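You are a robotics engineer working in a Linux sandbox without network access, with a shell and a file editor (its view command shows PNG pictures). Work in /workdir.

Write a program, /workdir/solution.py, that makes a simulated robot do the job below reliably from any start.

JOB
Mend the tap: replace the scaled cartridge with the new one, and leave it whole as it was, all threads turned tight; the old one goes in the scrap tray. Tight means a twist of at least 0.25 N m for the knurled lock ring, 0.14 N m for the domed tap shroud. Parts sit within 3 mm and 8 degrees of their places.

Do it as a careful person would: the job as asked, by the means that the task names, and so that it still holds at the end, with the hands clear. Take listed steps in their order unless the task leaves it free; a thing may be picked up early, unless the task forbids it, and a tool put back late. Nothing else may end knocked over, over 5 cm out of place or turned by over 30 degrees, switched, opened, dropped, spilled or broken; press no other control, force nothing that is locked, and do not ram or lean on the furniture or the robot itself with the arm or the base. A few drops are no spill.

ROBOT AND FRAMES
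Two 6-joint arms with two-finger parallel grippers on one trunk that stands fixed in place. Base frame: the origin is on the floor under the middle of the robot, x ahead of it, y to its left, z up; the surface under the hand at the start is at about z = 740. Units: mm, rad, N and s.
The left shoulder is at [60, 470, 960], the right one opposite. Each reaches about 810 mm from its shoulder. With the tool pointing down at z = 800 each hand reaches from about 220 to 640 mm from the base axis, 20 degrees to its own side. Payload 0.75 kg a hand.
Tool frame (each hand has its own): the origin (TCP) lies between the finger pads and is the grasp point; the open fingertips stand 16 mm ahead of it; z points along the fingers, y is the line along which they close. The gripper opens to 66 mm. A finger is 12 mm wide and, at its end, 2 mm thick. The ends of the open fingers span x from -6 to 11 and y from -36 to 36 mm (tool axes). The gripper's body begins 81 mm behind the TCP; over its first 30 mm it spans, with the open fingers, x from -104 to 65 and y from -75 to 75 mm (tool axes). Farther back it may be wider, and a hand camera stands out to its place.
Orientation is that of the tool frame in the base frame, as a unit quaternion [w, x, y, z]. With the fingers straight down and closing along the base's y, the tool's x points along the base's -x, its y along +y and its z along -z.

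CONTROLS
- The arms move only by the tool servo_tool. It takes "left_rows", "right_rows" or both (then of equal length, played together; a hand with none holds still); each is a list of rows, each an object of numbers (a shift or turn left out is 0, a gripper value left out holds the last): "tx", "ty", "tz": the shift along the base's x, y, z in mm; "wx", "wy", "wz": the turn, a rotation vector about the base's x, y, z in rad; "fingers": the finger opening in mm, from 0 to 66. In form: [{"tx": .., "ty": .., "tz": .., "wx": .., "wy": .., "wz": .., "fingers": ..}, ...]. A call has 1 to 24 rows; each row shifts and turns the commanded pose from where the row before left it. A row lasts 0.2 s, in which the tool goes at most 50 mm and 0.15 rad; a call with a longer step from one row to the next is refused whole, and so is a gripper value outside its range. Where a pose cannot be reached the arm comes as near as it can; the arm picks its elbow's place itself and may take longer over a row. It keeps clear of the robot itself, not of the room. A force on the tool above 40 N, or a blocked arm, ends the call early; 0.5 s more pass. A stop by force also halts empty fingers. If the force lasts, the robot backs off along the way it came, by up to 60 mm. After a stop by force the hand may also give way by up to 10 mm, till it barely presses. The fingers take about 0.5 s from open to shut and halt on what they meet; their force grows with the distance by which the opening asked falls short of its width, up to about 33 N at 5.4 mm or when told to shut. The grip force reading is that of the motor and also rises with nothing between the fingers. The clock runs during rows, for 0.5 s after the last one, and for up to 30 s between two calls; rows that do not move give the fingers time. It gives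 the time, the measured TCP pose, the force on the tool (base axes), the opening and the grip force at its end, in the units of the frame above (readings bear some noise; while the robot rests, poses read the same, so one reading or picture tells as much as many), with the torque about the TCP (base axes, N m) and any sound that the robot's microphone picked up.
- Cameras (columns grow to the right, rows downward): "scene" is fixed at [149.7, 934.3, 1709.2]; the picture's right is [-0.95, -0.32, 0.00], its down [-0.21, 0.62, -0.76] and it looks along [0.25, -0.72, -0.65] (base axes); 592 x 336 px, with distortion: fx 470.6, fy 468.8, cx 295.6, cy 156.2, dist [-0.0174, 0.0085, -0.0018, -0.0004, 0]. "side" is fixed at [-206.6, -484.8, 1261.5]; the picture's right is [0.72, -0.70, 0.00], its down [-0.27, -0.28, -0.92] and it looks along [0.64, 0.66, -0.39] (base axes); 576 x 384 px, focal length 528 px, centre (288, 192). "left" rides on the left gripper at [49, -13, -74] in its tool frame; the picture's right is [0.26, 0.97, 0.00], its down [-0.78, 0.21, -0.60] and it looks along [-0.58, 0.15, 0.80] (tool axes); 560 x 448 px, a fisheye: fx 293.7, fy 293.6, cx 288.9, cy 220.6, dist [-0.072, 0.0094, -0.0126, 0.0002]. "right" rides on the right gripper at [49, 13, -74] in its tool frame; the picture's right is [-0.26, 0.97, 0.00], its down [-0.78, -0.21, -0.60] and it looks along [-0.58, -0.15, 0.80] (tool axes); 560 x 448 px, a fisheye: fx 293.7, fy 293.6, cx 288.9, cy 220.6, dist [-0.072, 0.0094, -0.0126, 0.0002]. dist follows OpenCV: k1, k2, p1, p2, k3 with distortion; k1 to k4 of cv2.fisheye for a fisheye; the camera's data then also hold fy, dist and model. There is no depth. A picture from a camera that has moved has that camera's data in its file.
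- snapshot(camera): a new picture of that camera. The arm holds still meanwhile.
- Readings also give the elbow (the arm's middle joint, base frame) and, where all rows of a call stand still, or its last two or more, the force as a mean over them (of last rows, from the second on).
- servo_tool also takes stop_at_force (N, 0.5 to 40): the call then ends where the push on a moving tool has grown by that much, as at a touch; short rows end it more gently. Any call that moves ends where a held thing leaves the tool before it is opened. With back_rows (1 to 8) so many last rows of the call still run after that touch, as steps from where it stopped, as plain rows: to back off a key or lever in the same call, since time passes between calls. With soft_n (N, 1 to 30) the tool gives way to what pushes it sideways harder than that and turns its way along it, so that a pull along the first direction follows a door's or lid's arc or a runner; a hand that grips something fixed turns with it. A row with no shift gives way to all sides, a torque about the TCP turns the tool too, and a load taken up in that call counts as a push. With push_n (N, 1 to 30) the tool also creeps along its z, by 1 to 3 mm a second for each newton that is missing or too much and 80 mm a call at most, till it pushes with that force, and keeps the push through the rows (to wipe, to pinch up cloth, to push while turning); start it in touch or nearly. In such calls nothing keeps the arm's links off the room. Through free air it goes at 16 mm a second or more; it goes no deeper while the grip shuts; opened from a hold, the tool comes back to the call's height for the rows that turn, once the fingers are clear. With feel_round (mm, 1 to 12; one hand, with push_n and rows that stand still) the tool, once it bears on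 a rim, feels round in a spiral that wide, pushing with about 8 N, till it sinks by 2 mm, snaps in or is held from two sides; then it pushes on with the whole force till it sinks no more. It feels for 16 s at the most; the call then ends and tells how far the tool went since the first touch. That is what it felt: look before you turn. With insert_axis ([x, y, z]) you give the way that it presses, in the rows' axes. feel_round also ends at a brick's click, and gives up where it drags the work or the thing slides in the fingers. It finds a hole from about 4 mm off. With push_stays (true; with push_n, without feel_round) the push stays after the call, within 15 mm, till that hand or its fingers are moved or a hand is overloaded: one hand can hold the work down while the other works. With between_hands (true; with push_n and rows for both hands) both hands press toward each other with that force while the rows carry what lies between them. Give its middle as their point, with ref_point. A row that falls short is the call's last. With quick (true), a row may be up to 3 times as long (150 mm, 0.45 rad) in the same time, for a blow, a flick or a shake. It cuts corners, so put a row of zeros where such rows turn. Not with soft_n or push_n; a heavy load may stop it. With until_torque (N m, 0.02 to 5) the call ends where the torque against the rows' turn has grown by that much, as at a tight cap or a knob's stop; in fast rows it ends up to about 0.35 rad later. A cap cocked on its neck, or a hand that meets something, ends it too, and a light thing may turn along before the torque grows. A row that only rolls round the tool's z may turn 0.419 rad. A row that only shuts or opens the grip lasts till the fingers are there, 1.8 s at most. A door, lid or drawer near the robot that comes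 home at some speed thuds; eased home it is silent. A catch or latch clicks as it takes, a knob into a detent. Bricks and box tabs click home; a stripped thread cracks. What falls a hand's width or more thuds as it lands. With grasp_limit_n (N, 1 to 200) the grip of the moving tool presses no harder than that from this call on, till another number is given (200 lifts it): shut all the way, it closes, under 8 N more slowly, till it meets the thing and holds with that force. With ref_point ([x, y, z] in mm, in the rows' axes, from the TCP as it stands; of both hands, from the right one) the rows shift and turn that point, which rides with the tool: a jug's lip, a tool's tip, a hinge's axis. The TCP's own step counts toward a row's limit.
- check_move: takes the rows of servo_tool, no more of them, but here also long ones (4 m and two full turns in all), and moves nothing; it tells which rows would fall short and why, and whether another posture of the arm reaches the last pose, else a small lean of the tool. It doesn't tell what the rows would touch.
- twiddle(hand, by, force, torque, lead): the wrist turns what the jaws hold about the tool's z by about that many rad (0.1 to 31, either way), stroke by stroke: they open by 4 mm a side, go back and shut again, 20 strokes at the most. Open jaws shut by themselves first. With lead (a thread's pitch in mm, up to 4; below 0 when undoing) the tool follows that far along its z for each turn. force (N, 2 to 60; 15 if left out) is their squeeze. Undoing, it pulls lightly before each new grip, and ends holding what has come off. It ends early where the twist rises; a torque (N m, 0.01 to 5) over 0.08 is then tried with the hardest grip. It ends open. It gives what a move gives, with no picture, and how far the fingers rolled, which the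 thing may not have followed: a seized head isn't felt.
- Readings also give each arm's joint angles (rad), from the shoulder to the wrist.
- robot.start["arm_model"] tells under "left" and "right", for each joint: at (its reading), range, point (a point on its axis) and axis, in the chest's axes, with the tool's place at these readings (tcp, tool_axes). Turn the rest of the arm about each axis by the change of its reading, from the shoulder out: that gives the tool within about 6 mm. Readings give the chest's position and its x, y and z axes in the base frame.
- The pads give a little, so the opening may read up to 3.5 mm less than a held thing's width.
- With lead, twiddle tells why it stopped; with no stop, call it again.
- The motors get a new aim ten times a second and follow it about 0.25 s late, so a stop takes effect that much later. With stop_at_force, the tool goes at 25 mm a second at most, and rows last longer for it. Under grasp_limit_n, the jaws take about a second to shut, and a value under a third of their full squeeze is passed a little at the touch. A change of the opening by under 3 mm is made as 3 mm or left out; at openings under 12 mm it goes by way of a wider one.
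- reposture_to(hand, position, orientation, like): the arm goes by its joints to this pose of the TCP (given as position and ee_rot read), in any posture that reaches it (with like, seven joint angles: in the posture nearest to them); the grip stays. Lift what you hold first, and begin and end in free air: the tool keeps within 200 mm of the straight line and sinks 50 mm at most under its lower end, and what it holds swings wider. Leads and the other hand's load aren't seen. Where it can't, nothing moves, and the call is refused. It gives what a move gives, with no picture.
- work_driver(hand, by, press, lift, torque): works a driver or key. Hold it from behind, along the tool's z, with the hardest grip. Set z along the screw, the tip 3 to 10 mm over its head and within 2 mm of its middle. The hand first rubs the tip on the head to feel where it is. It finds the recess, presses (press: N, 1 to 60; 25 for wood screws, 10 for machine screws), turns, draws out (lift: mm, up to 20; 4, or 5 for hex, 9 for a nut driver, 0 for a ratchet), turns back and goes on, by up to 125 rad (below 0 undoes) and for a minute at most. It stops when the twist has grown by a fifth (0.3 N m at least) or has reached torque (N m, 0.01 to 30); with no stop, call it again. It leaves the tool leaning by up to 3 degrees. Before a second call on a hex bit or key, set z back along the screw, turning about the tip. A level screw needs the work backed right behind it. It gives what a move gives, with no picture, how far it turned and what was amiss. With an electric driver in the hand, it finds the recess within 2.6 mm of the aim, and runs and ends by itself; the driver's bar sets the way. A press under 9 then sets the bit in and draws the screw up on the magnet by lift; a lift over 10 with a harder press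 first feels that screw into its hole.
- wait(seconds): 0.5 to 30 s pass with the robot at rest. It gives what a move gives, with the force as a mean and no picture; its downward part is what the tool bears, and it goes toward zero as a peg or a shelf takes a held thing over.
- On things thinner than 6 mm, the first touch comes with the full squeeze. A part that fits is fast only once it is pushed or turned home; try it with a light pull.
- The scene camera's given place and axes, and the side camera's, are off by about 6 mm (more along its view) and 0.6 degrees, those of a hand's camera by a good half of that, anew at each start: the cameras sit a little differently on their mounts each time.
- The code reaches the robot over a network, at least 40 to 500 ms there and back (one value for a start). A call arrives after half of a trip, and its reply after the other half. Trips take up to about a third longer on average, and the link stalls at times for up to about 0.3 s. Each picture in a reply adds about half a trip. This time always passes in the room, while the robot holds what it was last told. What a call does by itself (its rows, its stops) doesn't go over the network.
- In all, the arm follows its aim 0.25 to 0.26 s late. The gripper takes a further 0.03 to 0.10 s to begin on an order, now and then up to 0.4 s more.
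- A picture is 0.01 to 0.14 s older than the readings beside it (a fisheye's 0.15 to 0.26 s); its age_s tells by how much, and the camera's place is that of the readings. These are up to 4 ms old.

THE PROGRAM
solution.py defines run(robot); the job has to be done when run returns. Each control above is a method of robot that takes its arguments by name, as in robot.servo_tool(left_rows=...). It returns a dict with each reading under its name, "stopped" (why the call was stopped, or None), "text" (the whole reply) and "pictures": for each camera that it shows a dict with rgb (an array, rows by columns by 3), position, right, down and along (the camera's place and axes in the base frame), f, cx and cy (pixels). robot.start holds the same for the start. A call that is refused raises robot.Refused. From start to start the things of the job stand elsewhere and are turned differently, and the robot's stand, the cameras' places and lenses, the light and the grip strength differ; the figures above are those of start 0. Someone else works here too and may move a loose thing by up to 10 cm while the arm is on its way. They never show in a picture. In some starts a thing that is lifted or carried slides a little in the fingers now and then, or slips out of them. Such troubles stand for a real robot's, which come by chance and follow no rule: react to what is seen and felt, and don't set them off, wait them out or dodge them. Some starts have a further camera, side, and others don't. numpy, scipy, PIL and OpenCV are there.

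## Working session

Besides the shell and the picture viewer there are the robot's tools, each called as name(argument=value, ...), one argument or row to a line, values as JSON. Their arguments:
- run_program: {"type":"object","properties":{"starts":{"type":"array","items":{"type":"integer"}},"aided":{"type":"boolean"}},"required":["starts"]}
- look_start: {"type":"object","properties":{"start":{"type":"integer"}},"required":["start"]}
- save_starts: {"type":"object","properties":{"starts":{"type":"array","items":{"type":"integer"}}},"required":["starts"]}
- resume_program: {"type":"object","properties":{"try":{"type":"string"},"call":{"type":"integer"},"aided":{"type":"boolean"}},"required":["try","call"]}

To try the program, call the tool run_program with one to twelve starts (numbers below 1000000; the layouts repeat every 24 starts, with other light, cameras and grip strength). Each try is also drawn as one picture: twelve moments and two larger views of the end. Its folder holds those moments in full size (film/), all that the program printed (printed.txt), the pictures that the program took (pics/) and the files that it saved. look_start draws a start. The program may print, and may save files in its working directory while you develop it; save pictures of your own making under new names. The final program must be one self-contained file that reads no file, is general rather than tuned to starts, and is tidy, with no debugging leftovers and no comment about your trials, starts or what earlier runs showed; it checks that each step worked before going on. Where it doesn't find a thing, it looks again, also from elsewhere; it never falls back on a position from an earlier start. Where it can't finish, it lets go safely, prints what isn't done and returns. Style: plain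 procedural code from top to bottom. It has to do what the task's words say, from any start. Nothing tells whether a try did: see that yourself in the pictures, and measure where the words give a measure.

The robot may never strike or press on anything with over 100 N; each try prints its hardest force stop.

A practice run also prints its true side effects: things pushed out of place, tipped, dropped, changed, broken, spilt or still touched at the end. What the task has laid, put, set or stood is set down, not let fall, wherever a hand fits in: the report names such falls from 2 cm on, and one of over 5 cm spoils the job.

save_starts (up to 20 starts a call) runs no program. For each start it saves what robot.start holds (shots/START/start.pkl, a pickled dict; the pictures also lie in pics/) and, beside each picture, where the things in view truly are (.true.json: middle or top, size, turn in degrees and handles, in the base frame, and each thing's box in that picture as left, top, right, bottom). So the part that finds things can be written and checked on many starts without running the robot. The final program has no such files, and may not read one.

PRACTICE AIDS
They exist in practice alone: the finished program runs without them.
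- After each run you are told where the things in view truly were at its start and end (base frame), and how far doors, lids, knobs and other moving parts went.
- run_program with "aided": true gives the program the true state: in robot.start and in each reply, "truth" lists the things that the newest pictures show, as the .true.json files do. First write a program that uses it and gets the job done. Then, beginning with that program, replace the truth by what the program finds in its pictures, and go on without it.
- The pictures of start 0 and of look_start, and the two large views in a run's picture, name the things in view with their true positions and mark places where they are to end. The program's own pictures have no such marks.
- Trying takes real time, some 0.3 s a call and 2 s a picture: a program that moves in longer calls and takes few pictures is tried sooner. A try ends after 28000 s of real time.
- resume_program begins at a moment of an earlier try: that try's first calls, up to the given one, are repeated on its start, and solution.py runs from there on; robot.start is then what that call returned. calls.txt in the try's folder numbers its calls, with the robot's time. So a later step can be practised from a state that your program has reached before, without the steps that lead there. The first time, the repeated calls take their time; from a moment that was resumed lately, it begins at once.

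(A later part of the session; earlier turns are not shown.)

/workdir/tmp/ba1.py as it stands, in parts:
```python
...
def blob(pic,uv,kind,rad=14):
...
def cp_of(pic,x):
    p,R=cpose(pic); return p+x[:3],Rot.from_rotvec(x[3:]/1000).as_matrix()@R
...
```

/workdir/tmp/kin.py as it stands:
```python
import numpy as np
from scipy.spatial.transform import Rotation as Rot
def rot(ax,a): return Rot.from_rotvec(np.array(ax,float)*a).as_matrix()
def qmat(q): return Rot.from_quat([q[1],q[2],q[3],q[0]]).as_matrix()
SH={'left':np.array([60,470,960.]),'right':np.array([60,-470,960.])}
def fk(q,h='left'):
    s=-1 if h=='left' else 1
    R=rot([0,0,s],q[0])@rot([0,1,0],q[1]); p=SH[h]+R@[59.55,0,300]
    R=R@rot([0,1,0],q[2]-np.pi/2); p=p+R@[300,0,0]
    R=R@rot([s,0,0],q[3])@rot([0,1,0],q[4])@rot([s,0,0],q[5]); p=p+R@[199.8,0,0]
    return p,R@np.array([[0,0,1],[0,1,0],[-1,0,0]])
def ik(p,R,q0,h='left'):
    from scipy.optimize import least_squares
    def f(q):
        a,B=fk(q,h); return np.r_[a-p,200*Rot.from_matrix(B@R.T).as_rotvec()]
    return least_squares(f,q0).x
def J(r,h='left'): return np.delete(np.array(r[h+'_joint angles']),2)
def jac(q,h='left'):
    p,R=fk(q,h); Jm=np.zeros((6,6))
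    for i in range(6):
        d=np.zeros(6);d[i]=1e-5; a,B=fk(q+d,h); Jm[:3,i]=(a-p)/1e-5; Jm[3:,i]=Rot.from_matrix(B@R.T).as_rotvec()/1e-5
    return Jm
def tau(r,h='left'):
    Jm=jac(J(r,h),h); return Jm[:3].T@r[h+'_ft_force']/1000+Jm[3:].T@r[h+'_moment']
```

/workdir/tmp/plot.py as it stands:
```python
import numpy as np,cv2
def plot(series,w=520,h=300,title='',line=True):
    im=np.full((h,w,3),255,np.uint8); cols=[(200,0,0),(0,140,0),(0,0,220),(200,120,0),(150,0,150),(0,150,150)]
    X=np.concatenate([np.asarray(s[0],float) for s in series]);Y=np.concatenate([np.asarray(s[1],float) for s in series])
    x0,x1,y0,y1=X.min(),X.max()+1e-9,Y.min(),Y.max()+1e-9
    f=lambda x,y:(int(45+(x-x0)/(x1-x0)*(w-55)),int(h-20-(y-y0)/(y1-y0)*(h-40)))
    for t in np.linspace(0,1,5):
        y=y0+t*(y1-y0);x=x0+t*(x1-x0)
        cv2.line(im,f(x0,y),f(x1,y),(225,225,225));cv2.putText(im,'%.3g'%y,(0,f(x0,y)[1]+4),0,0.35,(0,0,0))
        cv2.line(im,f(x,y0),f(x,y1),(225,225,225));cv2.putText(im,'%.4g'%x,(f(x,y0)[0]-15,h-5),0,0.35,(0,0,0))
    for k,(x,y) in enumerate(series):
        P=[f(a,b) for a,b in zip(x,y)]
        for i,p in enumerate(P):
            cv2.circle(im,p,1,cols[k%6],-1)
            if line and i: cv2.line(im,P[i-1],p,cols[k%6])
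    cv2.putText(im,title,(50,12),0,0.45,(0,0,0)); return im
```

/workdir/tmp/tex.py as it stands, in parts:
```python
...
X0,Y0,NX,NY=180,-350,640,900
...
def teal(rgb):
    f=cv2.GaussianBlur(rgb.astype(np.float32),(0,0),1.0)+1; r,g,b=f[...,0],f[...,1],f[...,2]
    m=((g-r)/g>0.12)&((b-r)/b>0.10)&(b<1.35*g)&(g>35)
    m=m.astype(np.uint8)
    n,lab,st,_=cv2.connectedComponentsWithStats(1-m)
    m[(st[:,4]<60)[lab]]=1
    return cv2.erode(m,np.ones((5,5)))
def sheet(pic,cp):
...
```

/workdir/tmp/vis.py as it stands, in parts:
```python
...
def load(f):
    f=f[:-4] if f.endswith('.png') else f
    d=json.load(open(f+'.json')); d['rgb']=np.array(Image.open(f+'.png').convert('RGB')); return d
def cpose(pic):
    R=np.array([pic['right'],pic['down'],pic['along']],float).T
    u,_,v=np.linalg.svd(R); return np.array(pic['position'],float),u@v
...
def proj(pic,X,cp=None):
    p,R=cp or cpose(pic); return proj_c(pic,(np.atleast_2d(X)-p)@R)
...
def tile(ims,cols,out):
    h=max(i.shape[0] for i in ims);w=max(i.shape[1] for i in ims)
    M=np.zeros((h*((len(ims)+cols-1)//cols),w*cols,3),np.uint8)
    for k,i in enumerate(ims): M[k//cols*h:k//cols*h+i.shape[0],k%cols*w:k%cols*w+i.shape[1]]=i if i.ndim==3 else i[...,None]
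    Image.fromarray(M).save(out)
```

View /workdir/tmp/a.png

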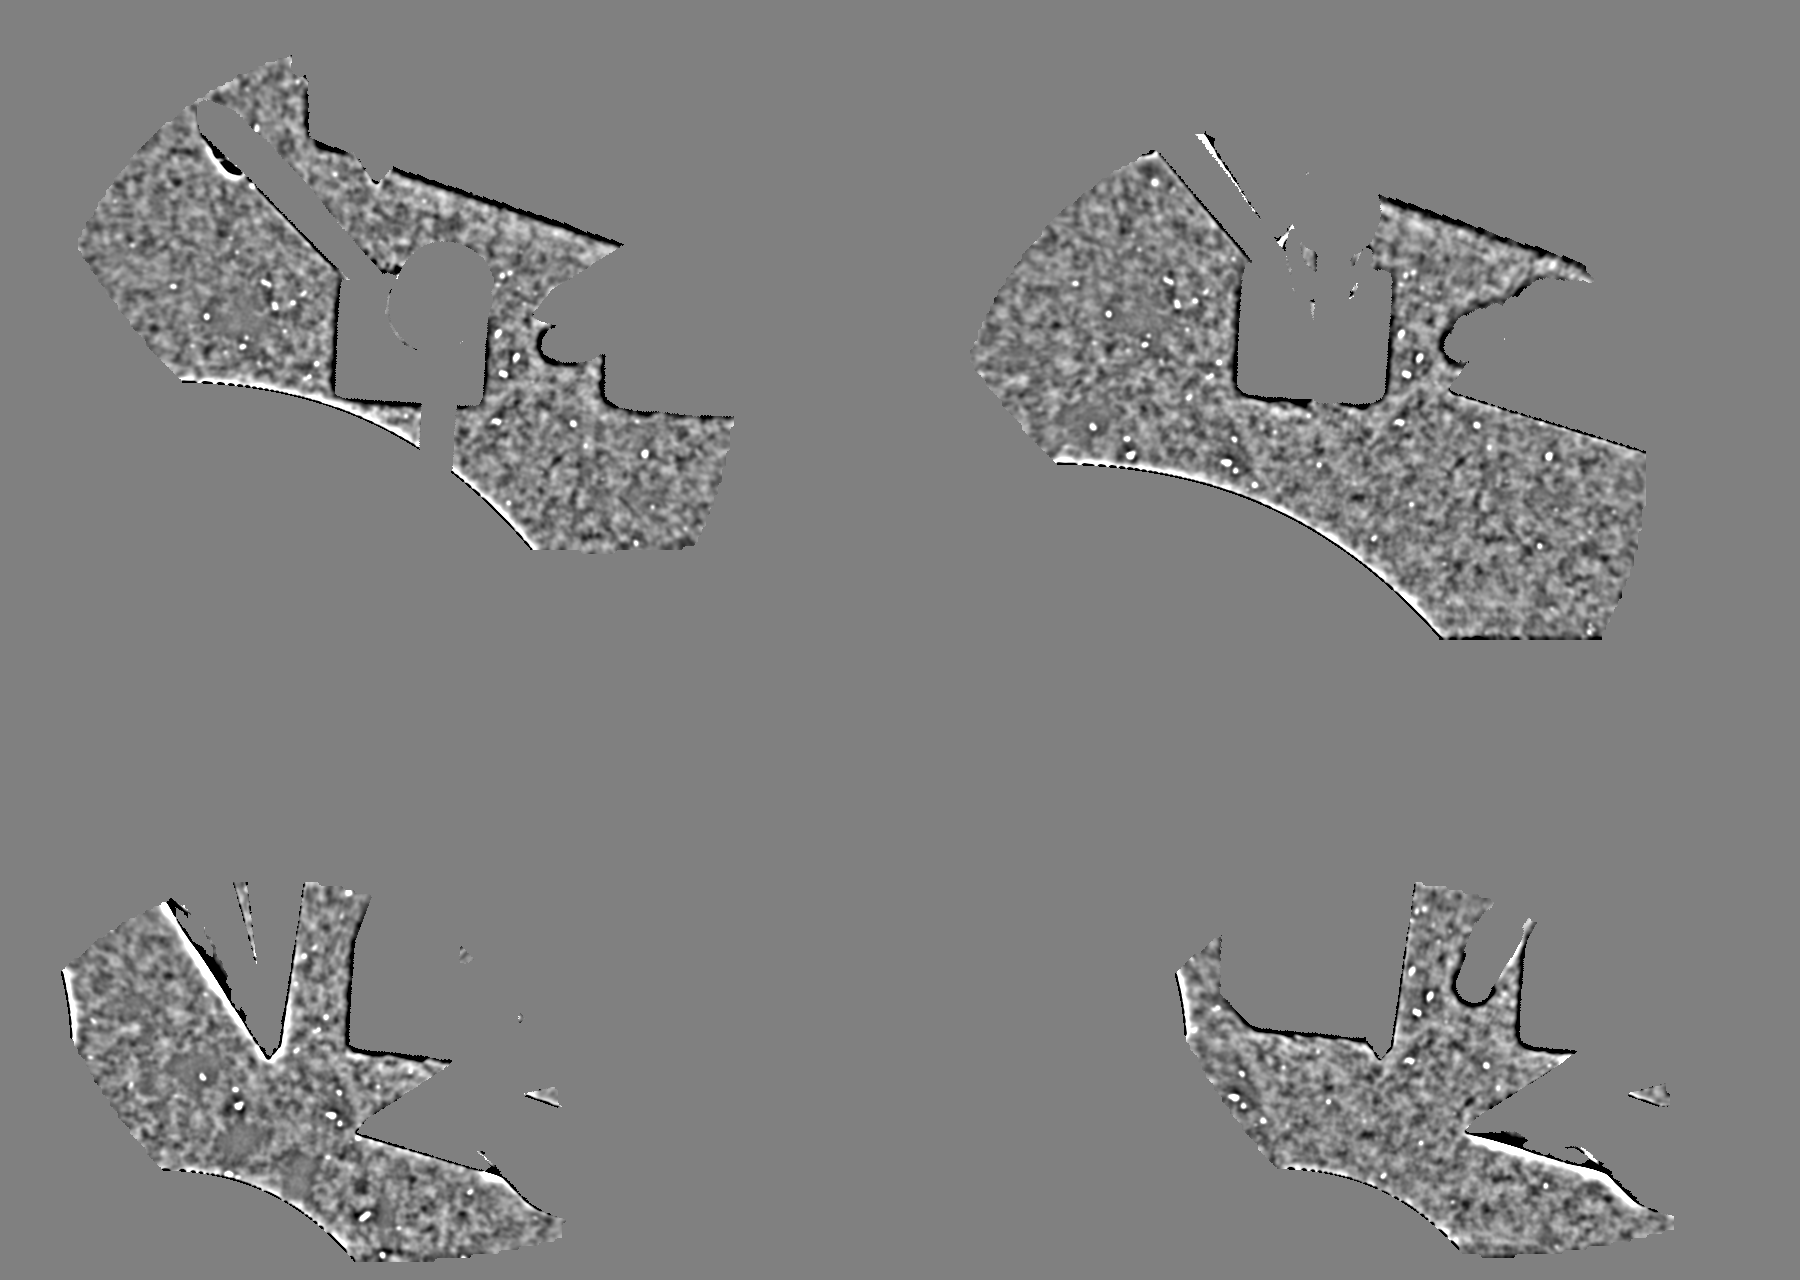

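```bash
cd /workdir/tmp; sed -i 's/    return cv2.erode(m,np.ones((5,5)))/    return cv2.erode(m,np.ones((7,7)),borderValue=0,borderType=cv2.BORDER_CONSTANT)/' tex.py; cat > ba2.py <<'E'
import pickle,sys
from vis import *; from kin import *; from tex import *; from ba1 import blob,KIND,cp_of
import scipy.sparse as sp
np.set_printoptions(suppress=True,precision=2,linewidth=200)
def match(A,B,rad,hs=16,step=20,thr=0.55):
    (ta,ma),(tb,mb)=A,B; both=cv2.boxFilter(ma*mb,-1,(2*hs+1,2*hs+1)); out=[]
    ta=np.clip(ta,-.05,.08);tb=np.clip(tb,-.05,.08)
    for i in range(hs+rad,NX-hs-rad,step):
        for j in range(hs+rad,NY-hs-rad,step):
            if both[i,j]<0.95: continue
            c=cv2.matchTemplate(tb[i-hs-rad:i+hs+rad+1,j-hs-rad:j+hs+rad+1],ta[i-hs:i+hs+1,j-hs:j+hs+1],cv2.TM_CCOEFF_NORMED)
            a,b=np.unravel_index(c.argmax(),c.shape)
            if c[a,b]<thr or not(0<a<2*rad and 0<b<2*rad): continue
            n=c[a-1:a+2,b-1:b+2]; g=np.array([n[2,1]-n[0,1],n[1,2]-n[1,0]])/2; xy=(n[2,2]+n[0,0]-n[0,2]-n[2,0])/4
            H=np.array([[n[2,1]+n[0,1]-2*n[1,1],xy],[xy,n[1,2]+n[1,0]-2*n[1,1]]]); d=-np.linalg.solve(H,g)
            if abs(d).max()<1: out.append((i+X0,j+Y0,i+X0+a-rad+d[0],j+Y0+b-rad+d[1]))
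    return np.array(out).reshape(-1,4)
def model(m,c):
    a,b,zs,dx,dy,zd=m
    return np.array([[a,b,zs],[a,-b,zs],[-a,b,zs],[-a,-b,zs],[dx,dy,zd],[dx,-dy,zd]])+[c[0],c[1],0]
def ba(pics,xs,c=(470,135),m=np.array([43,53,765.5,-9.3,4.1,914]),free=[0,1,2,3,4],rads=(14,5,3),off=0.0):
    n=len(pics); xs=np.array(xs,float); m=m.copy()
    for rad in rads:
        cps=[cp_of(p,x) for p,x in zip(pics,xs)]; sh=[sheet(p,cp) for p,cp in zip(pics,cps)]; ties=[]
        for i in range(n):
            ov=sorted([((sh[i][1]*sh[k][1])[::4,::4].sum()*np.random.uniform(.3,1),k) for k in range(n) if k!=i],reverse=True)[:5]
            for _,k in ov:
                t=match(sh[i],sh[k],rad)
                if len(t)>4:
                    z=np.full((len(t),1),740.); ties.append((i,k,(np.c_[t[:,:2],z]-cps[i][0])@cps[i][1],(np.c_[t[:,2:],z]-cps[k][0])@cps[k][1]))
        obs=[]
        for i in range(n):
            uv=proj(pics[i],model(m,c),cps[i])
            for j in range(6):
                o=blob(pics[i],uv[j],KIND[j],14)
                if o is not None and np.linalg.norm(o-uv[j])<rad+2: obs.append((i,j,o))
        def res(z):
            cps=[cp_of(p,x) for p,x in zip(pics,z[:6*n].reshape(n,6))]; mm=m.copy(); mm[free]=z[6*n:]; M=model(mm,c); out=[]
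            for i,k,a,b in ties:
                ra=a@cps[i][1].T; rb=b@cps[k][1].T
                out.append(((cps[i][0]+ra*((740-cps[i][0][2])/ra[:,2:]))-(cps[k][0]+rb*((740-cps[k][0][2])/rb[:,2:])))[:,:2].ravel())
            for i,j,o in obs: out.append(3*(proj(pics[i],M[j],cps[i])[0]-o))
            out.append(z[:6*n]*.001); return np.concatenate(out)
        z=np.r_[xs.ravel(),m[free]]; r=res(z); Sp=sp.lil_matrix((len(r),len(z))); a=0
        for i,k,u,_ in ties: Sp[a:a+2*len(u),6*i:6*i+6]=1;Sp[a:a+2*len(u),6*k:6*k+6]=1;a+=2*len(u)
        nt=a
        for i,j,o in obs: Sp[a:a+2,6*i:6*i+6]=1;Sp[a:a+2,6*n:]=1;a+=2
        for i in range(6*n): Sp[a+i,i]=1
        from scipy.optimize._numdiff import approx_derivative,group_columns
        Sp=Sp.tocsr(); gr=group_columns(Sp)
        for it in range(5):
            r=res(z); Jm=approx_derivative(res,z,method='2-point',abs_step=1e-3,f0=r,sparsity=(Sp,gr)); 
            sc=max(0.3,2*np.median(abs(r[:nt]))); w=1/(1+(r/sc)**2); w[nt:]=1/(1+(r[nt:]/(3*sc))**2)
            z=z-np.linalg.solve((Jm.T@sp.diags(w)@Jm).toarray()+1e-9*np.eye(len(z)),Jm.T@(w*r))
        xs=z[:6*n].reshape(n,6); m[free]=z[6*n:]; r=res(z)
        print('rad',rad,'ties',nt//2,'med',np.median(abs(r[:nt])),'pts',len(obs),np.median(abs(r[nt:nt+2*len(obs)]))/3,m)
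    return xs,m
def shots(path,h='left'):
    L=pickle.load(open(path,'rb')); out=[]; last=None
    for n,k,r in L:
        if n=='snapshot':
            if k['camera']==h: out.append((r['pictures'][h],last))
        elif h+'_position' in r: last=r
    return out
if __name__=='__main__':
    S=shots('../runs/005_start2/log.pkl'); S=S[0:24:6]+S[24:]
    pics=[s[0] for s in S]+[load('../runs/004_start2/pics/%03d_left'%n) for n in (18,20,22,25,27)]
    x0=np.r_[-7,1,7,np.radians([-1.68,.5,3.1])*1000]
    xs,m=ba(pics,[x0]*len(pics),rads=(16,10,4,3))
    for p,x in zip(pics,xs): print(np.array(p['position']),x[:3],np.degrees(x[3:]/1000))
E
time python3 ba2.py
```

```text
rad 16 ties 11329 med 0.09305075400602902 pts 62 0.0823541168388573 [ 41.96  51.92 768.43  -9.03   3.99 914.  ]
rad 10 ties 10834 med 0.08553579753359486 pts 71 0.08369062804226246 [ 41.91  51.9  768.46  -9.03   3.98 914.  ]
rad 4 ties 11144 med 0.08460001565327957 pts 71 0.08480858213459896 [ 41.89  51.9  768.43  -8.96   3.98 914.  ]
rad 3 ties 11068 med 0.08321078021687356 pts 71 0.0786194943865155 [ 41.88  51.88 768.46  -9.05   3.98 914.  ]
[ 435.9  158.2 1034.2] [-6.75  1.89  4.69] [-1.67  0.5   3.  ]
[ 427.8  150.2 1034. ] [-6.95  2.11  4.94] [-1.72  0.54  3.02]
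[ 428.7  157.3 1035.4] [-6.64  1.81  4.69] [-1.7   0.41  3.02]
[ 426.3  159.6 1022.3] [-6.99  1.75  4.55] [-1.87  0.54  3.13]
[ 425.2  158.7 1096.3] [-6.83  2.52  4.3 ] [-1.67  0.47  2.75]
[ 353.9  150.  1067.1] [-6.38  1.01  5.17] [-1.69  0.7   3.1 ]
[300.5 223.8 978.8] [-6.56 -0.6   5.2 ] [-1.63  0.61  3.65]
[285.9 274.1 902. ] [-6.38 -1.32  4.61] [-1.49  0.37  3.96]
[350.2 282.4 890.1] [-6.01 -0.39  4.41] [-1.38  0.18  3.91]
[ 358.6  279.5 1016. ] [-6.16 -0.02  4.68] [-1.52  0.29  3.49]
[ 285.1   65.7 1029.7] [-6.63  1.01  5.75] [-1.72  1.05  3.19]
[287.4  60.7 897.7] [-6.93 -0.51  6.04] [-1.67  1.02  3.59]
[287.2  14.  890.8] [-4.23 -5.6   7.67] [-1.79  1.05  3.63]
[320.3  90.6 892.5] [-3.77  4.17  4.51] [-1.54  0.82  3.62]
[ 339.6   90.8 1003.7] [-7.47  1.47  4.27] [-2.24  1.33  3.17]
[ 417.6  121.2 1035.2] [-7.2  -1.23  8.85] [-1.68  0.52  3.19]
[ 421.3  120.4 1013.3] [-6.55 -3.33  8.34] [-1.76  0.52  3.36]
[ 433.1  170.6 1002.7] [-6.8   2.26  5.  ] [-1.79  0.19  3.62]
[ 458.5   88.6 1007.7] [-1.54 -5.13  6.25] [-1.89  0.43  2.51]
[504.4  92.5 999.7] [ 2.92 -3.09  5.86] [-1.88  0.25  2.35]
real	0m16.242s
user	0m16.371s
sys	0m0.296s
```

```bash
cd /workdir/tmp; python3 -c "
import pickle
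from kin import *
from plot import plot
from vis import tile
np.set_printoptions(suppress=True,precision=2,linewidth=200)
L=pickle.load(open('../runs/005_start2/log.pkl','rb'))
r=L[0][2];pc=np.array(r['left_position']);Rc=np.diag([-1.,1,-1])
Q=[];C=[];QR=[]
for nm,k,r in L[1:]:
    if nm=='snapshot' or 'right_rows' in k: continue
    for w in k.get('left_rows',[]):
        pc=pc+[w.get(a,0) for a in('tx','ty','tz')]; Rc=Rot.from_rotvec([w.get(a,0) for a in('wx','wy','wz')]).as_matrix()@Rc
    q=J(r);qc=ik(pc,Rc,q);qp=ik(np.array(r['left_position']),qmat(r['left_ee_rot']),q);Q.append(qp*1000);C.append(qc*1000);QR.append(q*1000)
Q,C,QR=map(np.array,(Q,C,QR))
print((Q-QR).mean(0),(Q-QR).std(0))
n=np.arange(2,246)
ims=[plot([(n,C[n,j]-Q[n,j]),(n,(C[n,j]-C[2,j])/3)],title='j%d cmd-q (red), cmd/3'%j,w=800,h=260) for j in range(6)]
tile(ims,2,'a.png')
"
```

```text
[-0.07 -0.39  0.62 -0.03 -0.98  0.86] [0.67 1.1  1.78 0.85 1.6  1.13]
```

View /workdir/tmp/a.png

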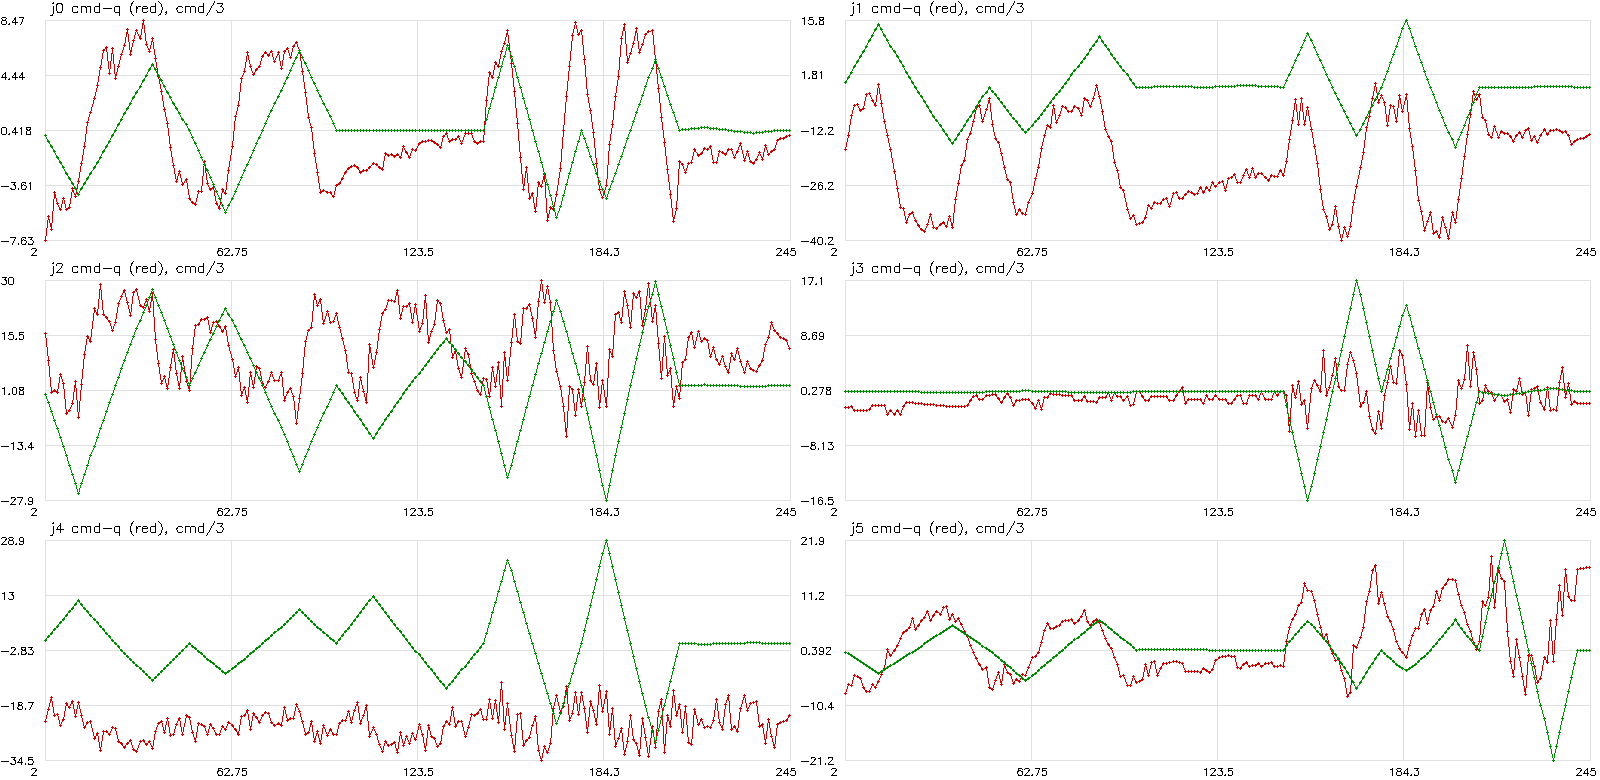

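```bash
cd /workdir/tmp; python3 -c "
import pickle
from kin import *
from vis import cpose
np.set_printoptions(suppress=True,precision=1,linewidth=200)
L=pickle.load(open('../runs/005_start2/log.pkl','rb'))
n=0;M0=None
for nm,k,r in L[1:]:
    if 'right_rows' in k: continue
    if nm=='snapshot':
        p,R=cpose(r['pictures']['left']); Rt=qmat(last['left_ee_rot']); M=Rt.T@R; M0=M if M0 is None else M0
        if n<150: print('   cam',(p-last['left_position'])@Rt,Rot.from_matrix(M@M0.T).as_rotvec()*1000,r['pictures']['left']['age_s'])
        continue
    n+=1; last=r
    if 24<n<39 or 113<n<126 or 240<n<247: print(n,r['left_position'],Rot.from_matrix(qmat(r['left_ee_rot'])@np.diag([-1,1,-1])@rot([0,0,1],.7)).as_rotvec()*1000,J(r)*1000,r['left_elbow'],np.array(r['left_position'])-fk(J(r))[0])
"
```

```text
   cam [ 48.6 -12.9 -73.9] [0. 0. 0.] 0.172
25 [475.6, 138.5, 949.8] [ 4.3 17.6 -4.9] [ 670.  681.  909.    9. 1569.  -35.] [244.0, 324.2, 1155.8] [ 0.   0.  -0.3]
26 [474.2, 137.3, 949.4] [ 4.3 17.6 -4.9] [ 674.  679.  915.    9. 1566.  -33.] [243.1, 322.8, 1156.1] [0.4 0.1 0.1]
   cam [ 48.6 -12.8 -74.2] [ 0.  -1.   0.1] 0.177
27 [473.7, 137.5, 950.3] [ 4.3 17.6 -4.9] [ 674.  675.  918.    9. 1564.  -31.] [243.0, 324.1, 1157.0] [ 0.1  0.2 -0.3]
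28 [473.2, 137.7, 950.2] [ 4.3 17.6 -4.9] [ 674.  672.  925.    9. 1560.  -31.] [241.9, 324.1, 1158.0] [0.1 0.  0.1]
29 [472.5, 137.9, 950.5] [ 4.3 17.6 -4.9] [ 675.  668.  932.    9. 1559.  -31.] [241.9, 324.8, 1159.0] [ 0.7 -0.1  0.4]
30 [471.6, 138.6, 950.6] [ 4.3 17.6 -4.9] [ 675.  663.  937.    9. 1555.  -31.] [241.0, 325.0, 1160.0] [-0.1  0.4 -0.7]
31 [469.6, 138.1, 950.9] [ 4.3 17.6 -4.9] [ 679.  658.  946.    7. 1553.  -28.] [240.0, 325.1, 1161.0] [ 0.1  0.4 -0.3]
32 [469.5, 138.1, 951.0] [ 4.3 17.6 -4.9] [ 679.  658.  948.    7. 1553.  -28.] [240.0, 325.1, 1161.0] [0.3 0.1 0.4]
33 [468.8, 138.3, 951.1] [ 4.3 17.6 -4.9] [ 679.  654.  953.    7. 1552.  -28.] [239.1, 326.0, 1162.2] [ 0.3 -0.2 -0.1]
34 [467.4, 138.2, 950.5] [ 4.3 17.6 -4.9] [ 681.  649.  965.    7. 1545.  -26.] [238.0, 326.0, 1163.1] [ 0.4 -0.2  0.2]
35 [466.8, 138.8, 950.6] [ 4.3 17.6 -4.9] [ 681.  646.  970.    7. 1543.  -26.] [237.0, 325.9, 1164.1] [0.3 0.  0.2]
36 [465.4, 137.9, 950.7] [ 4.3 17.6 -6.8] [ 684.  644.  974.    7. 1541.  -23.] [235.9, 326.0, 1164.0] [0.2 0.1 0.5]
37 [463.8, 138.0, 951.1] [ 4.3 17.6 -4.9] [ 686.  637.  983.    7. 1538.  -21.] [235.0, 326.9, 1166.1] [ 0.3  0.2 -0.1]
38 [463.6, 138.0, 951.1] [ 4.3 17.6 -4.9] [ 686.  635.  984.    7. 1538.  -21.] [235.0, 326.9, 1166.1] [ 0.2  0.  -0.9]
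   cam [ 49.  -12.6 -73.9] [-0.7 -2.  -0.1] 0.191
   cam [ 48.8 -12.6 -74. ] [ 0.5 -0.4  0.7] 0.185
   cam [ 49.  -12.7 -74. ] [-0.3 -1.1 -1.7] 0.189
   cam [ 48.6 -12.7 -73.9] [ 0.4 -0.4 -1.1] 0.193
   cam [ 48.5 -12.8 -73.8] [-0.   0.3  0.5] 0.173
   cam [ 48.7 -12.5 -73.9] [ 0.9 -1.6  0.6] 0.177
   cam [ 48.5 -12.8 -74.1] [-0.8  0.2 -1.7] 0.181
114 [472.4, 135.0, 962.0] [ 0.4 12.6 -2.3] [ 679.  674.  883.    7. 1597.  -24.] [242.0, 322.9, 1157.1] [-0.1 -0.3  0.4]
115 [472.6, 134.9, 962.1] [-0.3 10.8 -2.3] [ 679.  674.  883.    7. 1595.  -24.] [242.0, 322.9, 1157.1] [-0.3 -0.1  0.5]
116 [472.7, 134.9, 960.9] [-0.3 10.8 -2.3] [ 679.  672.  888.    7. 1590.  -24.] [242.0, 322.9, 1158.1] [-0.2 -0.1 -0.3]
117 [472.7, 134.8, 959.6] [-0.3 10.8 -2.3] [ 679.  672.  892.    7. 1587.  -24.] [242.0, 322.9, 1158.1] [-0.  -0.3 -0.4]
118 [472.7, 134.9, 959.6] [-0.3 10.8 -2.3] [ 679.  672.  894.    7. 1585.  -24.] [242.0, 322.9, 1158.1] [-0.  -0.2  0.2]
119 [472.4, 135.0, 957.2] [-0.3 10.8 -2.3] [ 679.  672.  902.    7. 1578.  -24.] [242.0, 322.9, 1158.1] [-0.2 -0.3  0.2]
120 [472.5, 135.3, 956.4] [ 0.4 12.6 -2.3] [ 679.  672.  906.    7. 1576.  -24.] [242.0, 322.9, 1158.1] [ 0.2 -0.2  0.6]
121 [472.9, 135.0, 956.1] [-1.   8.9 -2.3] [ 679.  672.  906.    7. 1573.  -26.] [241.0, 323.9, 1158.1] [ 0.2 -0.1  0.3]
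122 [472.5, 134.9, 955.0] [-0.3 10.8 -2.3] [ 679.  670.  911.    7. 1569.  -26.] [241.0, 323.9, 1158.1] [-0.1 -0.4 -0.3]
   cam [ 48.6 -12.4 -73.9] [-0.5 -0.8  0.4] 0.185
123 [472.4, 135.4, 953.5] [-0.3 10.8 -2.3] [ 679.  670.  916.    7. 1564.  -26.] [241.0, 323.9, 1158.1] [-0.1  0.1 -0.3]
124 [472.9, 135.1, 953.4] [-1.   8.9 -4.2] [ 679.  670.  916.    7. 1560.  -26.] [241.0, 323.9, 1158.1] [-0.3  0.3 -0.4]
125 [472.5, 135.6, 950.8] [-0.3 10.8 -4.2] [ 679.  670.  927.    7. 1555.  -26.] [241.0, 323.9, 1158.1] [0.3 0.  0.3]
   cam [ 48.6 -12.9 -73.8] [-1.2  0.1 -0.6] 0.199
   cam [ 48.5 -12.8 -73.8] [ 0.7 -1.2  0.2] 0.18
241 [471.4, 136.1, 959.5] [ -3.6   7.7 -23.9] [ 679.  658.  918.    9. 1569.  -45.] [238.9, 325.0, 1160.9] [ 0.2  0.3 -0.1]
242 [472.5, 135.6, 959.5] [ -7.5   2.7 -21.3] [ 679.  658.  920.    7. 1562.  -44.] [238.9, 325.0, 1160.9] [0.2 0.1 0.5]
243 [472.5, 135.7, 959.4] [ -7.5   2.7 -21.3] [ 679.  658.  920.    7. 1562.  -44.] [238.9, 325.0, 1160.9] [0.2 0.2 0.4]
244 [472.5, 135.7, 959.3] [ -7.5   2.7 -21.3] [ 679.  658.  920.    7. 1562.  -44.] [238.9, 325.0, 1160.9] [0.2 0.2 0.3]
245 [472.5, 135.8, 959.3] [ -7.5   2.7 -21.3] [ 679.  658.  920.    7. 1562.  -44.] [238.9, 325.0, 1160.9] [0.2 0.3 0.3]
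246 [472.4, 135.9, 959.0] [ -7.5   2.7 -21.3] [ 679.  658.  922.    7. 1562.  -44.] [238.9, 325.0, 1160.9] [0.5 0.1 0.6]
```

```bash
cd /workdir
cat > tmp/lib1.py <<'E'
import numpy as np, cv2, time, pickle
from scipy.spatial.transform import Rotation as Rot
np.set_printoptions(suppress=True,precision=2,linewidth=200)
DOWN = np.diag([-1.,1,-1])
def qmat(q): return Rot.from_quat([q[1],q[2],q[3],q[0]]).as_matrix()
def rv(w): return Rot.from_rotvec(w).as_matrix()
def vr(R): return Rot.from_matrix(R).as_rotvec()
def rz(a): return rv([0,0,a])
def ry(a): return rv([0,a,0])
def rx(a): return rv([a,0,0])
SH={'left':np.array([60,470,960.]),'right':np.array([60,-470,960.])}
def fkj(q,h):
    s=-1 if h=='left' else 1
    axes=[[0,0,s],[0,1,0],[0,1,0],[s,0,0],[0,1,0],[s,0,0]]
    links=[[0,0,0],[59.55,0,300],[300,0,0],[0,0,0],[0,0,0],[199.8,0,0]]
    p,R=SH[h],np.eye(3); P,A=[],[]
    for a,l,t in zip(axes,links,np.asarray(q)-[0,0,np.pi/2,0,0,0]):
        P.append(p);A.append(R@a); R=R@rv(np.array(a)*t); p=p+R@l
    A=np.array(A)
    return p,R@np.array([[0,0,1],[0,1,0],[-1,0,0]]),np.r_[np.cross(A,p-np.array(P)).T,A.T]
def ik(p,R,q,h):
    q=np.array(q,float); W=np.array([1,1,1,200,200,200.])
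    for _ in range(60):
        a,B,Jm=fkj(q,h); e=np.r_[p-a,vr(R@B.T)]*W
        if np.linalg.norm(e)<0.01: break
        Jm=Jm*W[:,None]; d=np.linalg.solve(Jm.T@Jm+np.eye(6)*20,Jm.T@e); q+=d*min(1,0.3/abs(d).max()); q[2]=max(q[2],0.22)
    return q
S={'slack':{'left':np.zeros(6),'right':np.zeros(6)}}
DB=np.array([5,14,9,2.5,2.5,6])/1000
def upd(r): S['r']=r; return r
def pose(h): return np.array(S['r'][h+'_position'],float), qmat(S['r'][h+'_ee_rot'])
def joints(h):
    q=np.delete(S['r'][h+'_joint angles'],2); p,R=pose(h); return ik(p,R,q,h)
def rows_for(d,w,step=40,turn=0.14,fingers=None):
    n=int(max(1,np.ceil(np.linalg.norm(d)/step),np.ceil(np.linalg.norm(w)/turn)))
    r=dict(zip(('tx','ty','tz','wx','wy','wz'),[float(v)/n for v in (*d,*w)]))
    if fingers is not None: r['fingers']=float(fingers)
    return [dict(r) for _ in range(n)]
def servo(robot,h,rows,**k):
    for i in range(0,len(rows),24):
        r=upd(robot.servo_tool(**{h+'_rows':rows[i:i+24]},**k))
        if r['stopped']: print('STOP',r['stopped']); break
    return r
def jmove(robot,h,dq,step=40,fingers=None,still=1,**k):
    q=joints(h); s=S['slack'][h]
    want=np.where(abs(dq)>0.0004,DB*np.sign(dq),s*0.7)
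    p0,R0,_=fkj(q+s,h); p1,R1,_=fkj(q+dq+want,h)
    r=servo(robot,h,rows_for(p1-p0,vr(R1@R0.T),step,fingers=fingers)+[{}]*still,**k)
    q1=joints(h); S['slack'][h]=np.where(abs(dq)>0.06,DB*np.sign(dq),np.clip(q+dq+want-q1,-DB,DB))
    S.setdefault('jl',[]).append((h,q,s,dq,want,q1))
    return r
def goto(robot,h,p,R=None,step=40,fingers=None,**k):
    if R is None: R=pose(h)[1]
    q=joints(h); return jmove(robot,h,ik(np.array(p,float),R,q,h)-q,step,fingers,**k)
def fine(robot,h,p,R,tol=0.5,n=8):
    for i in range(n+1):
        a,B=pose(h); e=np.r_[p-a,vr(R@B.T)]
        if (np.linalg.norm(e[:2])<tol and abs(e[2])<2*tol and np.linalg.norm(e[3:])<0.016) or i==n: break
        q=joints(h); Jm=fkj(q,h)[2]; W=np.array([1,1,.5,30,30,30.])
        for use in ([3,4,5],[2,3,4,5],[0,2,3,4,5],[0,1,2,3,4,5]):
            dq=np.zeros(6); dq[use]=np.linalg.lstsq(Jm[:,use]*W[:,None],e*W,rcond=None)[0]; rest=e-Jm@dq
            if abs(rest[2])<1.4*tol and np.linalg.norm(rest[3:])<0.012: break
        jmove(robot,h,dq)
    return i,e
def show(tag,h='left'):
    r=S['r']; p,R=pose(h)
    print(tag,'t',r['time'],'p',p,'tilt',np.round(np.degrees(R[:2,2]),1),'yaw',round(np.degrees(np.arctan2(-R[1,0],-R[0,0])),1),'F',r[h+'_ft_force'],'M',r[h+'_moment'],'w',r[h+'_grip_width'],r[h+'_gripper_force'],r['stopped'])
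LOG=[]
class Rec:
    def __init__(s,robot):
        s.r=robot; s.start=robot.start; s.Refused=robot.Refused; LOG.append(('start',{},strip(robot.start)))
    def __getattr__(s,n):
        def f(**k):
            r=getattr(s.r,n)(**k); LOG.append((n,k,strip(r))); return r
        return f
def strip(r):
    r=dict(r); r['pictures']={c:dict(p) for c,p in r.get('pictures',{}).items()}; return r
def dump(): pickle.dump(LOG,open('log.pkl','wb')); pickle.dump(S.get('jl'),open('jl.pkl','wb'))
E
cat tmp/lib1.py > solution.py; cat >> solution.py <<'E'
def run(robot):
    robot=Rec(robot); upd(robot.start)
    h='left'
    goto(robot,'right',[300,-280,1030],DOWN)
    rng=np.random.default_rng(0); its=[]
    def lean(p,yaw,pit,h):
        a=np.arctan2(p[1]-SH[h][1],p[0]-SH[h][0]); return rz(a)@ry(-pit)@rz(yaw)@DOWN
    for p,yaw,pit in (([400,170,1020],0,0),([470,135,1000],0,0),([470,135,955],-1.2,0),([470,135,955],0,0),([470,135,955],1.2,0),([470,135,955],2.4,0),([520,135,955],0.7,0),([420,280,980],0,0),([420,300,875],0,0),([350,400,800],0,0),([350,400,800],-1.2,0),([480,420,790],0,0),([480,420,900],0,0.3),([330,300,875],-1,0),([330,300,980],0,0),([330,60,980],0,0),([330,40,875],0.5,0),([420,-10,875],0,0.2),([470,-60,880],0,0.5),([470,-60,980],0,0.5),([350,200,1030],0,0)):
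        R=lean(p,yaw,pit,h); goto(robot,h,p,R); i,e=fine(robot,h,np.array(p),R); its.append(i); robot.snapshot(camera=h)
    for f in (40,20,0,66):
        servo(robot,h,[{'fingers':f},{},{}]); robot.snapshot(camera=h); print(S['r']['left_grip_width'],end=' ')
    goto(robot,h,[300,400,1030],DOWN)
    h='right'
    for p,yaw,pit in (([380,-120,1000],0,0),([400,-30,980],0,0.2),([400,-30,980],-1.2,0.2),([400,-30,980],1.2,0.2),([440,-40,880],0,0.2),([400,-200,860],0,0),([400,-200,860],-1.2,0),([400,-200,860],1.2,0),([520,-100,880],0,0.4),([300,-280,1030],0,0)):
        R=lean(p,yaw,pit,h); goto(robot,h,p,R); i,e=fine(robot,h,np.array(p),R); its.append(i); robot.snapshot(camera=h)
    for f in (40,20,0,66):
        servo(robot,h,[{'fingers':f},{},{}]); robot.snapshot(camera=h); print(S['r']['right_grip_width'],end=' ')
    print(its)
    dump()
E
```

```text
(no output)
```

run_program(
  starts=[0,6,11,12],
  aided=true,
)

```text
start 0: the program ran to its end; ended at 279 s after 259 calls; force stops 0; side effects: none; picture: runs/006_start0/film.png
truly, at the start (base frame, mm): new cartridge middle [296.0, 102.0, 779.0], turned 90.0 degrees; domed tap shroud middle [470.0, 135.0, 864.0], turned -90.0 degrees; tap lever middle [434.0, 135.0, 902.0], turned -90.0 degrees; scrap tray top [475.0, -140.0, 744.0], turned -90.0 degrees; scrap tray middle [475.0, -140.0, 751.0], turned -90.0 degrees
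truly, at the end (base frame, mm): new cartridge middle [296.0, 102.0, 779.0], turned 90.0 degrees; domed tap shroud middle [470.0, 135.0, 864.0], turned -90.0 degrees; tap lever middle [434.0, 135.0, 902.0], turned -90.0 degrees; scrap tray top [475.0, -140.0, 744.0], turned -90.0 degrees; scrap tray middle [475.0, -140.0, 751.0], turned -90.0 degrees
40.0 19.8 0.0 65.9 40.0 19.8 0.0 65.9 [8, 3, 5, 8, 4, 8, 8, 3, 8, 6, 2, 8, 2, 1, 3, 8, 6, 8, 8, 8, 2, 7, 4, 8, 8, 3, 8, 7, 8, 6, 3]

start 6: the program ran to its end; ended at 346 s after 237 calls; force stops 0; side effects: none; picture: runs/006_start6/film.png
truly, at the start (base frame, mm): new cartridge middle [362.0, 103.0, 779.0], turned 105.0 degrees; domed tap shroud middle [470.0, 135.0, 864.0], turned -90.0 degrees; tap lever middle [434.0, 135.0, 902.0], turned -90.0 degrees; scrap tray top [475.0, -140.0, 744.0], turned -90.0 degrees; scrap tray middle [475.0, -140.0, 751.0], turned -90.0 degrees
truly, at the end (base frame, mm): new cartridge middle [362.0, 103.0, 779.0], turned 105.0 degrees; domed tap shroud middle [470.0, 135.0, 864.0], turned -90.0 degrees; tap lever middle [434.0, 135.0, 902.0], turned -90.0 degrees; scrap tray top [475.0, -140.0, 744.0], turned -90.0 degrees; scrap tray middle [475.0, -140.0, 751.0], turned -90.0 degrees
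40.0 20.0 0.0 65.9 40.0 20.0 0.0 65.9 [3, 5, 2, 5, 8, 3, 2, 3, 2, 8, 6, 2, 3, 5, 2, 7, 5, 8, 7, 8, 7, 5, 8, 5, 5, 4, 2, 8, 7, 8, 4]

start 11: the program ran to its end; ended at 287 s after 224 calls; force stops 0; side effects: none; picture: runs/006_start11/film.png
truly, at the start (base frame, mm): new cartridge middle [325.0, 108.0, 779.0], turned -164.0 degrees; domed tap shroud middle [470.0, 135.0, 864.0], turned -90.0 degrees; tap lever middle [434.0, 135.0, 902.0], turned -90.0 degrees; scrap tray top [475.0, -140.0, 744.0], turned -90.0 degrees; scrap tray middle [475.0, -140.0, 751.0], turned -90.0 degrees
truly, at the end (base frame, mm): new cartridge middle [325.0, 108.0, 779.0], turned -164.0 degrees; domed tap shroud middle [470.0, 135.0, 864.0], turned -90.0 degrees; tap lever middle [434.0, 135.0, 902.0], turned -90.0 degrees; scrap tray top [475.0, -140.0, 744.0], turned -90.0 degrees; scrap tray middle [475.0, -140.0, 751.0], turned -90.0 degrees
40.0 20.0 0.0 65.6 40.0 20.0 0.0 65.9 [4, 3, 4, 3, 2, 8, 8, 2, 3, 5, 6, 3, 5, 8, 4, 3, 5, 3, 7, 8, 3, 2, 8, 4, 3, 6, 3, 3, 8, 6, 4]

start 12: the program ran to its end; ended at 363 s after 268 calls; force stops 0; side effects: none; picture: runs/006_start12/film.png
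truly, at the start (base frame, mm): new cartridge middle [328.0, 108.0, 779.0], turned -165.0 degrees; domed tap shroud middle [470.0, 135.0, 864.0], turned -90.0 degrees; tap lever middle [434.0, 135.0, 902.0], turned -90.0 degrees; scrap tray top [475.0, -140.0, 744.0], turned -90.0 degrees; scrap tray middle [475.0, -140.0, 751.0], turned -90.0 degrees
truly, at the end (base frame, mm): new cartridge middle [328.0, 108.0, 779.0], turned -165.0 degrees; domed tap shroud middle [470.0, 135.0, 864.0], turned -90.0 degrees; tap lever middle [434.0, 135.0, 902.0], turned -90.0 degrees; scrap tray top [475.0, -140.0, 744.0], turned -90.0 degrees; scrap tray middle [475.0, -140.0, 751.0], turned -90.0 degrees
39.9 20.1 0.0 65.7 39.9 20.1 0.0 65.7 [8, 8, 3, 6, 8, 6, 8, 8, 8, 3, 6, 8, 2, 4, 8, 6, 7, 8, 8, 4, 8, 2, 5, 8, 8, 3, 5, 7, 4, 5, 6]
```

```bash
cd /workdir/tmp; python3 -c "
import pickle
from lib1 import *
from plot import plot
from vis import tile
A=[]
for s in (0,6,11,12):
    A.append([a for a in pickle.load(open('../runs/006_start%d/jl.pkl'%s,'rb')) if a[0]=='left'])
np.set_printoptions(precision=1)
for h,q,s,dq,want,q1 in A[3][:26]:
    Jm=fkj(q,h)[2]
    print('dq',dq*1000,'s',s*1000,'err',(q1-q-dq)*1000,(Jm@(q1-q-dq))[:3])
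ims=[]
for j in range(6):
    ser=[]
    for B in A:
        B=[a for a in B if abs(a[3]).max()<0.05]
        ser.append(([1000*(a[3]+a[4])[j] for a in B],[1000*(a[5]-a[1])[j] for a in B]))
    ims.append(plot(ser,title='j%d moved vs final cmd-q'%j,line=False))
tile(ims,3,'a.png')
"
```

```text
dq [-147.7  233.8 -204.4   -0.4  -50.6 -866.6] s [0. 0. 0. 0. 0. 0.] err [-6.7 13.4 -2.9 14.5  5.4 -3.3] [ 0.3 -0.8 -4.3]
dq [  6.6 -13.5   3.  -14.4  -5.5   3.3] s [-5.  14.  -9.  -2.5 -2.5 -6. ] err [ 4.8 -4.8 -0.8 -0.8  3.7  6.4] [-2.  -0.9  2.4]
dq [ -4.7   0.    8.    0.7 -12.5  -6.4] s [ 0.2 -9.2  9.  -1.7 -2.5 -0.4] err [ 2.  -1.2  4.1  4.2 -2.5 -0.8] [-1.5 -1.  -0.7]
dq [ 0.   0.  -2.4 -8.6  0.3  3. ] s [-5.  -5.3  4.9 -1.7 -0.  -5.2] err [-0.3 -2.4  2.6  5.1 -7.6 -1.3] [ 0.  -1.2  0.3]
dq [ 0.   0.   0.  -4.4  4.2  1. ] s [-3.2 -1.4 -9.  -2.5  2.5  6. ] err [-0.7 -0.1 -0.2 -2.4  0.8 -1.6] [0.4 0.7 0.1]
dq [ 0.   0.   0.   4.  -0.6  0.8] s [-1.5 -0.9 -6.1 -0.1  1.7  6. ] err [-0.5 -0.4 -0.4 -2.8 -1.2  0.6] [0.7 0.4 0.3]
dq [ 0.   0.   0.   3.9  1.6 -1.1] s [-0.6 -0.3 -3.8  2.5 -1.3  5.4] err [-0.4  0.6 -1.   0.9  5.6  0.6] [-0.7  0.6  0. ]
dq [ 0.   0.   2.3 -0.1 -6.8 -1. ] s [-0.1 -0.8 -1.6  1.6 -2.5 -6. ] err [ 0.3 -1.8  2.1  2.4 -1.   1.2] [-0.7 -0.2  0.2]
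dq [ -0.4  10.  -14.4  -2.1  15.9  -1.4] s [-0.3  1.3  6.9 -1.2 -1.5 -6. ] err [-3.1 -2.7 -1.6  2.6  5.5 -4.1] [-0.1  1.3  1.7]
dq [ -34.8  339.3 -487.3   -2.6  146.8    4.1] s [-1.9 14.  -7.4 -2.5 -2.5 -1.9] err [ -6.7 -13.5  33.1  -2.5 -14.5  -3.4] [-1.2  5.7 -3.8]
dq [ 6.7  0.  -9.   2.5 -7.2  3.4] s [ 1.7 14.  -9.  -0.   2.5  6. ] err [-1.6  4.4 -7.8  1.6  1.2  4.7] [ 1.3 -0.3 -0. ]
dq [ 0.   0.   0.   2.6  5.8 -5.9] s [ 5.   5.4 -1.2  0.9 -2.5  1.3] err [-0.1 -0.7 -0.8 -1.9 -2.4  5.8] [ 0.7 -0.   0.6]
dq [ 0.   0.   0.   2.1  2.9 -5.9] s [ 3.6  4.5 -0.1  2.5  2.5 -6. ] err [ 0.4  1.4 -5.5  1.9  6.2 -5.9] [-0.6 -0.2  0.9]
dq [ 0.   0.   5.1 -2.8 -5.6  6.1] s [ 2.2  1.7  5.5  0.6 -2.5 -0.1] err [-0.2  2.9 -9.5  3.4  9.  -4.3] [-0.5 -0.3  1.3]
dq [ 0.   0.   4.4 -2.9 -4.4  4.2] s [ 1.7 -1.7  9.  -2.5 -2.5  6. ] err [-0.3 -0.9 -1.4 -1.2 -9.1 -0.7] [ 1.8 -0.9  0.9]
dq [0.  0.  3.  2.1 7.6 0.4] s [ 1.6 -0.2  9.  -1.3  2.5  6. ] err [ 0.8  5.2 -4.8  0.   1.1  2.6] [ 0.3 -0.8 -1.3]
dq [ 0.   0.  -4.4 -2.2  7.2 -2. ] s [ 0.3 -5.3  9.   2.5  1.4  3.4] err [-0.8 -3.   3.3 -2.9 -5.6  0.5] [1.  0.5 0.6]
dq [ 0.   0.   0.   5.   2.4 -1.1] s [ 1.  -0.7 -9.   0.4  2.5 -6. ] err [  0.3   2.6 -10.4  -4.4   7.3   1.4] [0.7 0.4 1.7]
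dq [    1.6   -11.8   179.     -0.5  -162.8 -1200.2] s [ 0.4 -3.2  4.1  2.5 -2.5 -6. ] err [ -0.9  16.  -23.   17.6  26.3  -6.1] [-2.7 -1.7 -1.6]
dq [  0.8 -16.2  23.3 -17.6 -26.3   5.8] s [  5.  -14.    9.   -2.5  -2.5  -6. ] err [ -0.7  12.4 -12.    1.2  10.4  -4.3] [ 0.3 -0.1 -2.9]
dq [  0.7 -12.2  11.9  -1.3 -10.4   4.6] s [  5.  -14.    9.   -2.5  -2.5   6. ] err [-1.5  0.3 -4.1  2.9  0.5 -3.9] [ 0.7 -0.3  1.1]
dq [ 0.   0.   3.7  1.  -0.1  2.3] s [  5.  -14.    9.   -2.5  -2.5   6. ] err [ 0.4 -0.5  0.3  0.5 -0.9  0.9] [-0.1 -0.3  0.2]
dq [   1.1    0.4    0.    -4.4    0.5 1200.7] s [ 3.1 -9.3  8.7  2.  -0.9  5.1] err [  6.4  -4.4  -3.6 -30.5  23.5  16.6] [-1.3  4.6  3.4]
dq [ -6.4   0.   10.8  30.3 -30.9 -16. ] s [-1.4 -2.1  9.   2.5 -2.5  6. ] err [  6.1   3.8 -20.1  -8.9  13.5   2.9] [ 0.2 -2.   4.1]
dq [-6.1  0.  13.9  9.1 -7.  -3.4] s [-5.  -5.2  9.   2.5 -2.5 -6. ] err [ 4.6 -1.5  4.4  2.4 -7.5  1.7] [-1.4 -2.6 -0.5]
dq [-4.6  0.  -1.7 -2.4  4.7 -1.7] s [-5.  -2.2  4.6  0.1  2.5 -6. ] err [-1.1  0.  -3.7  1.2  3.3 -3.9] [0.3 0.2 1.1]
```

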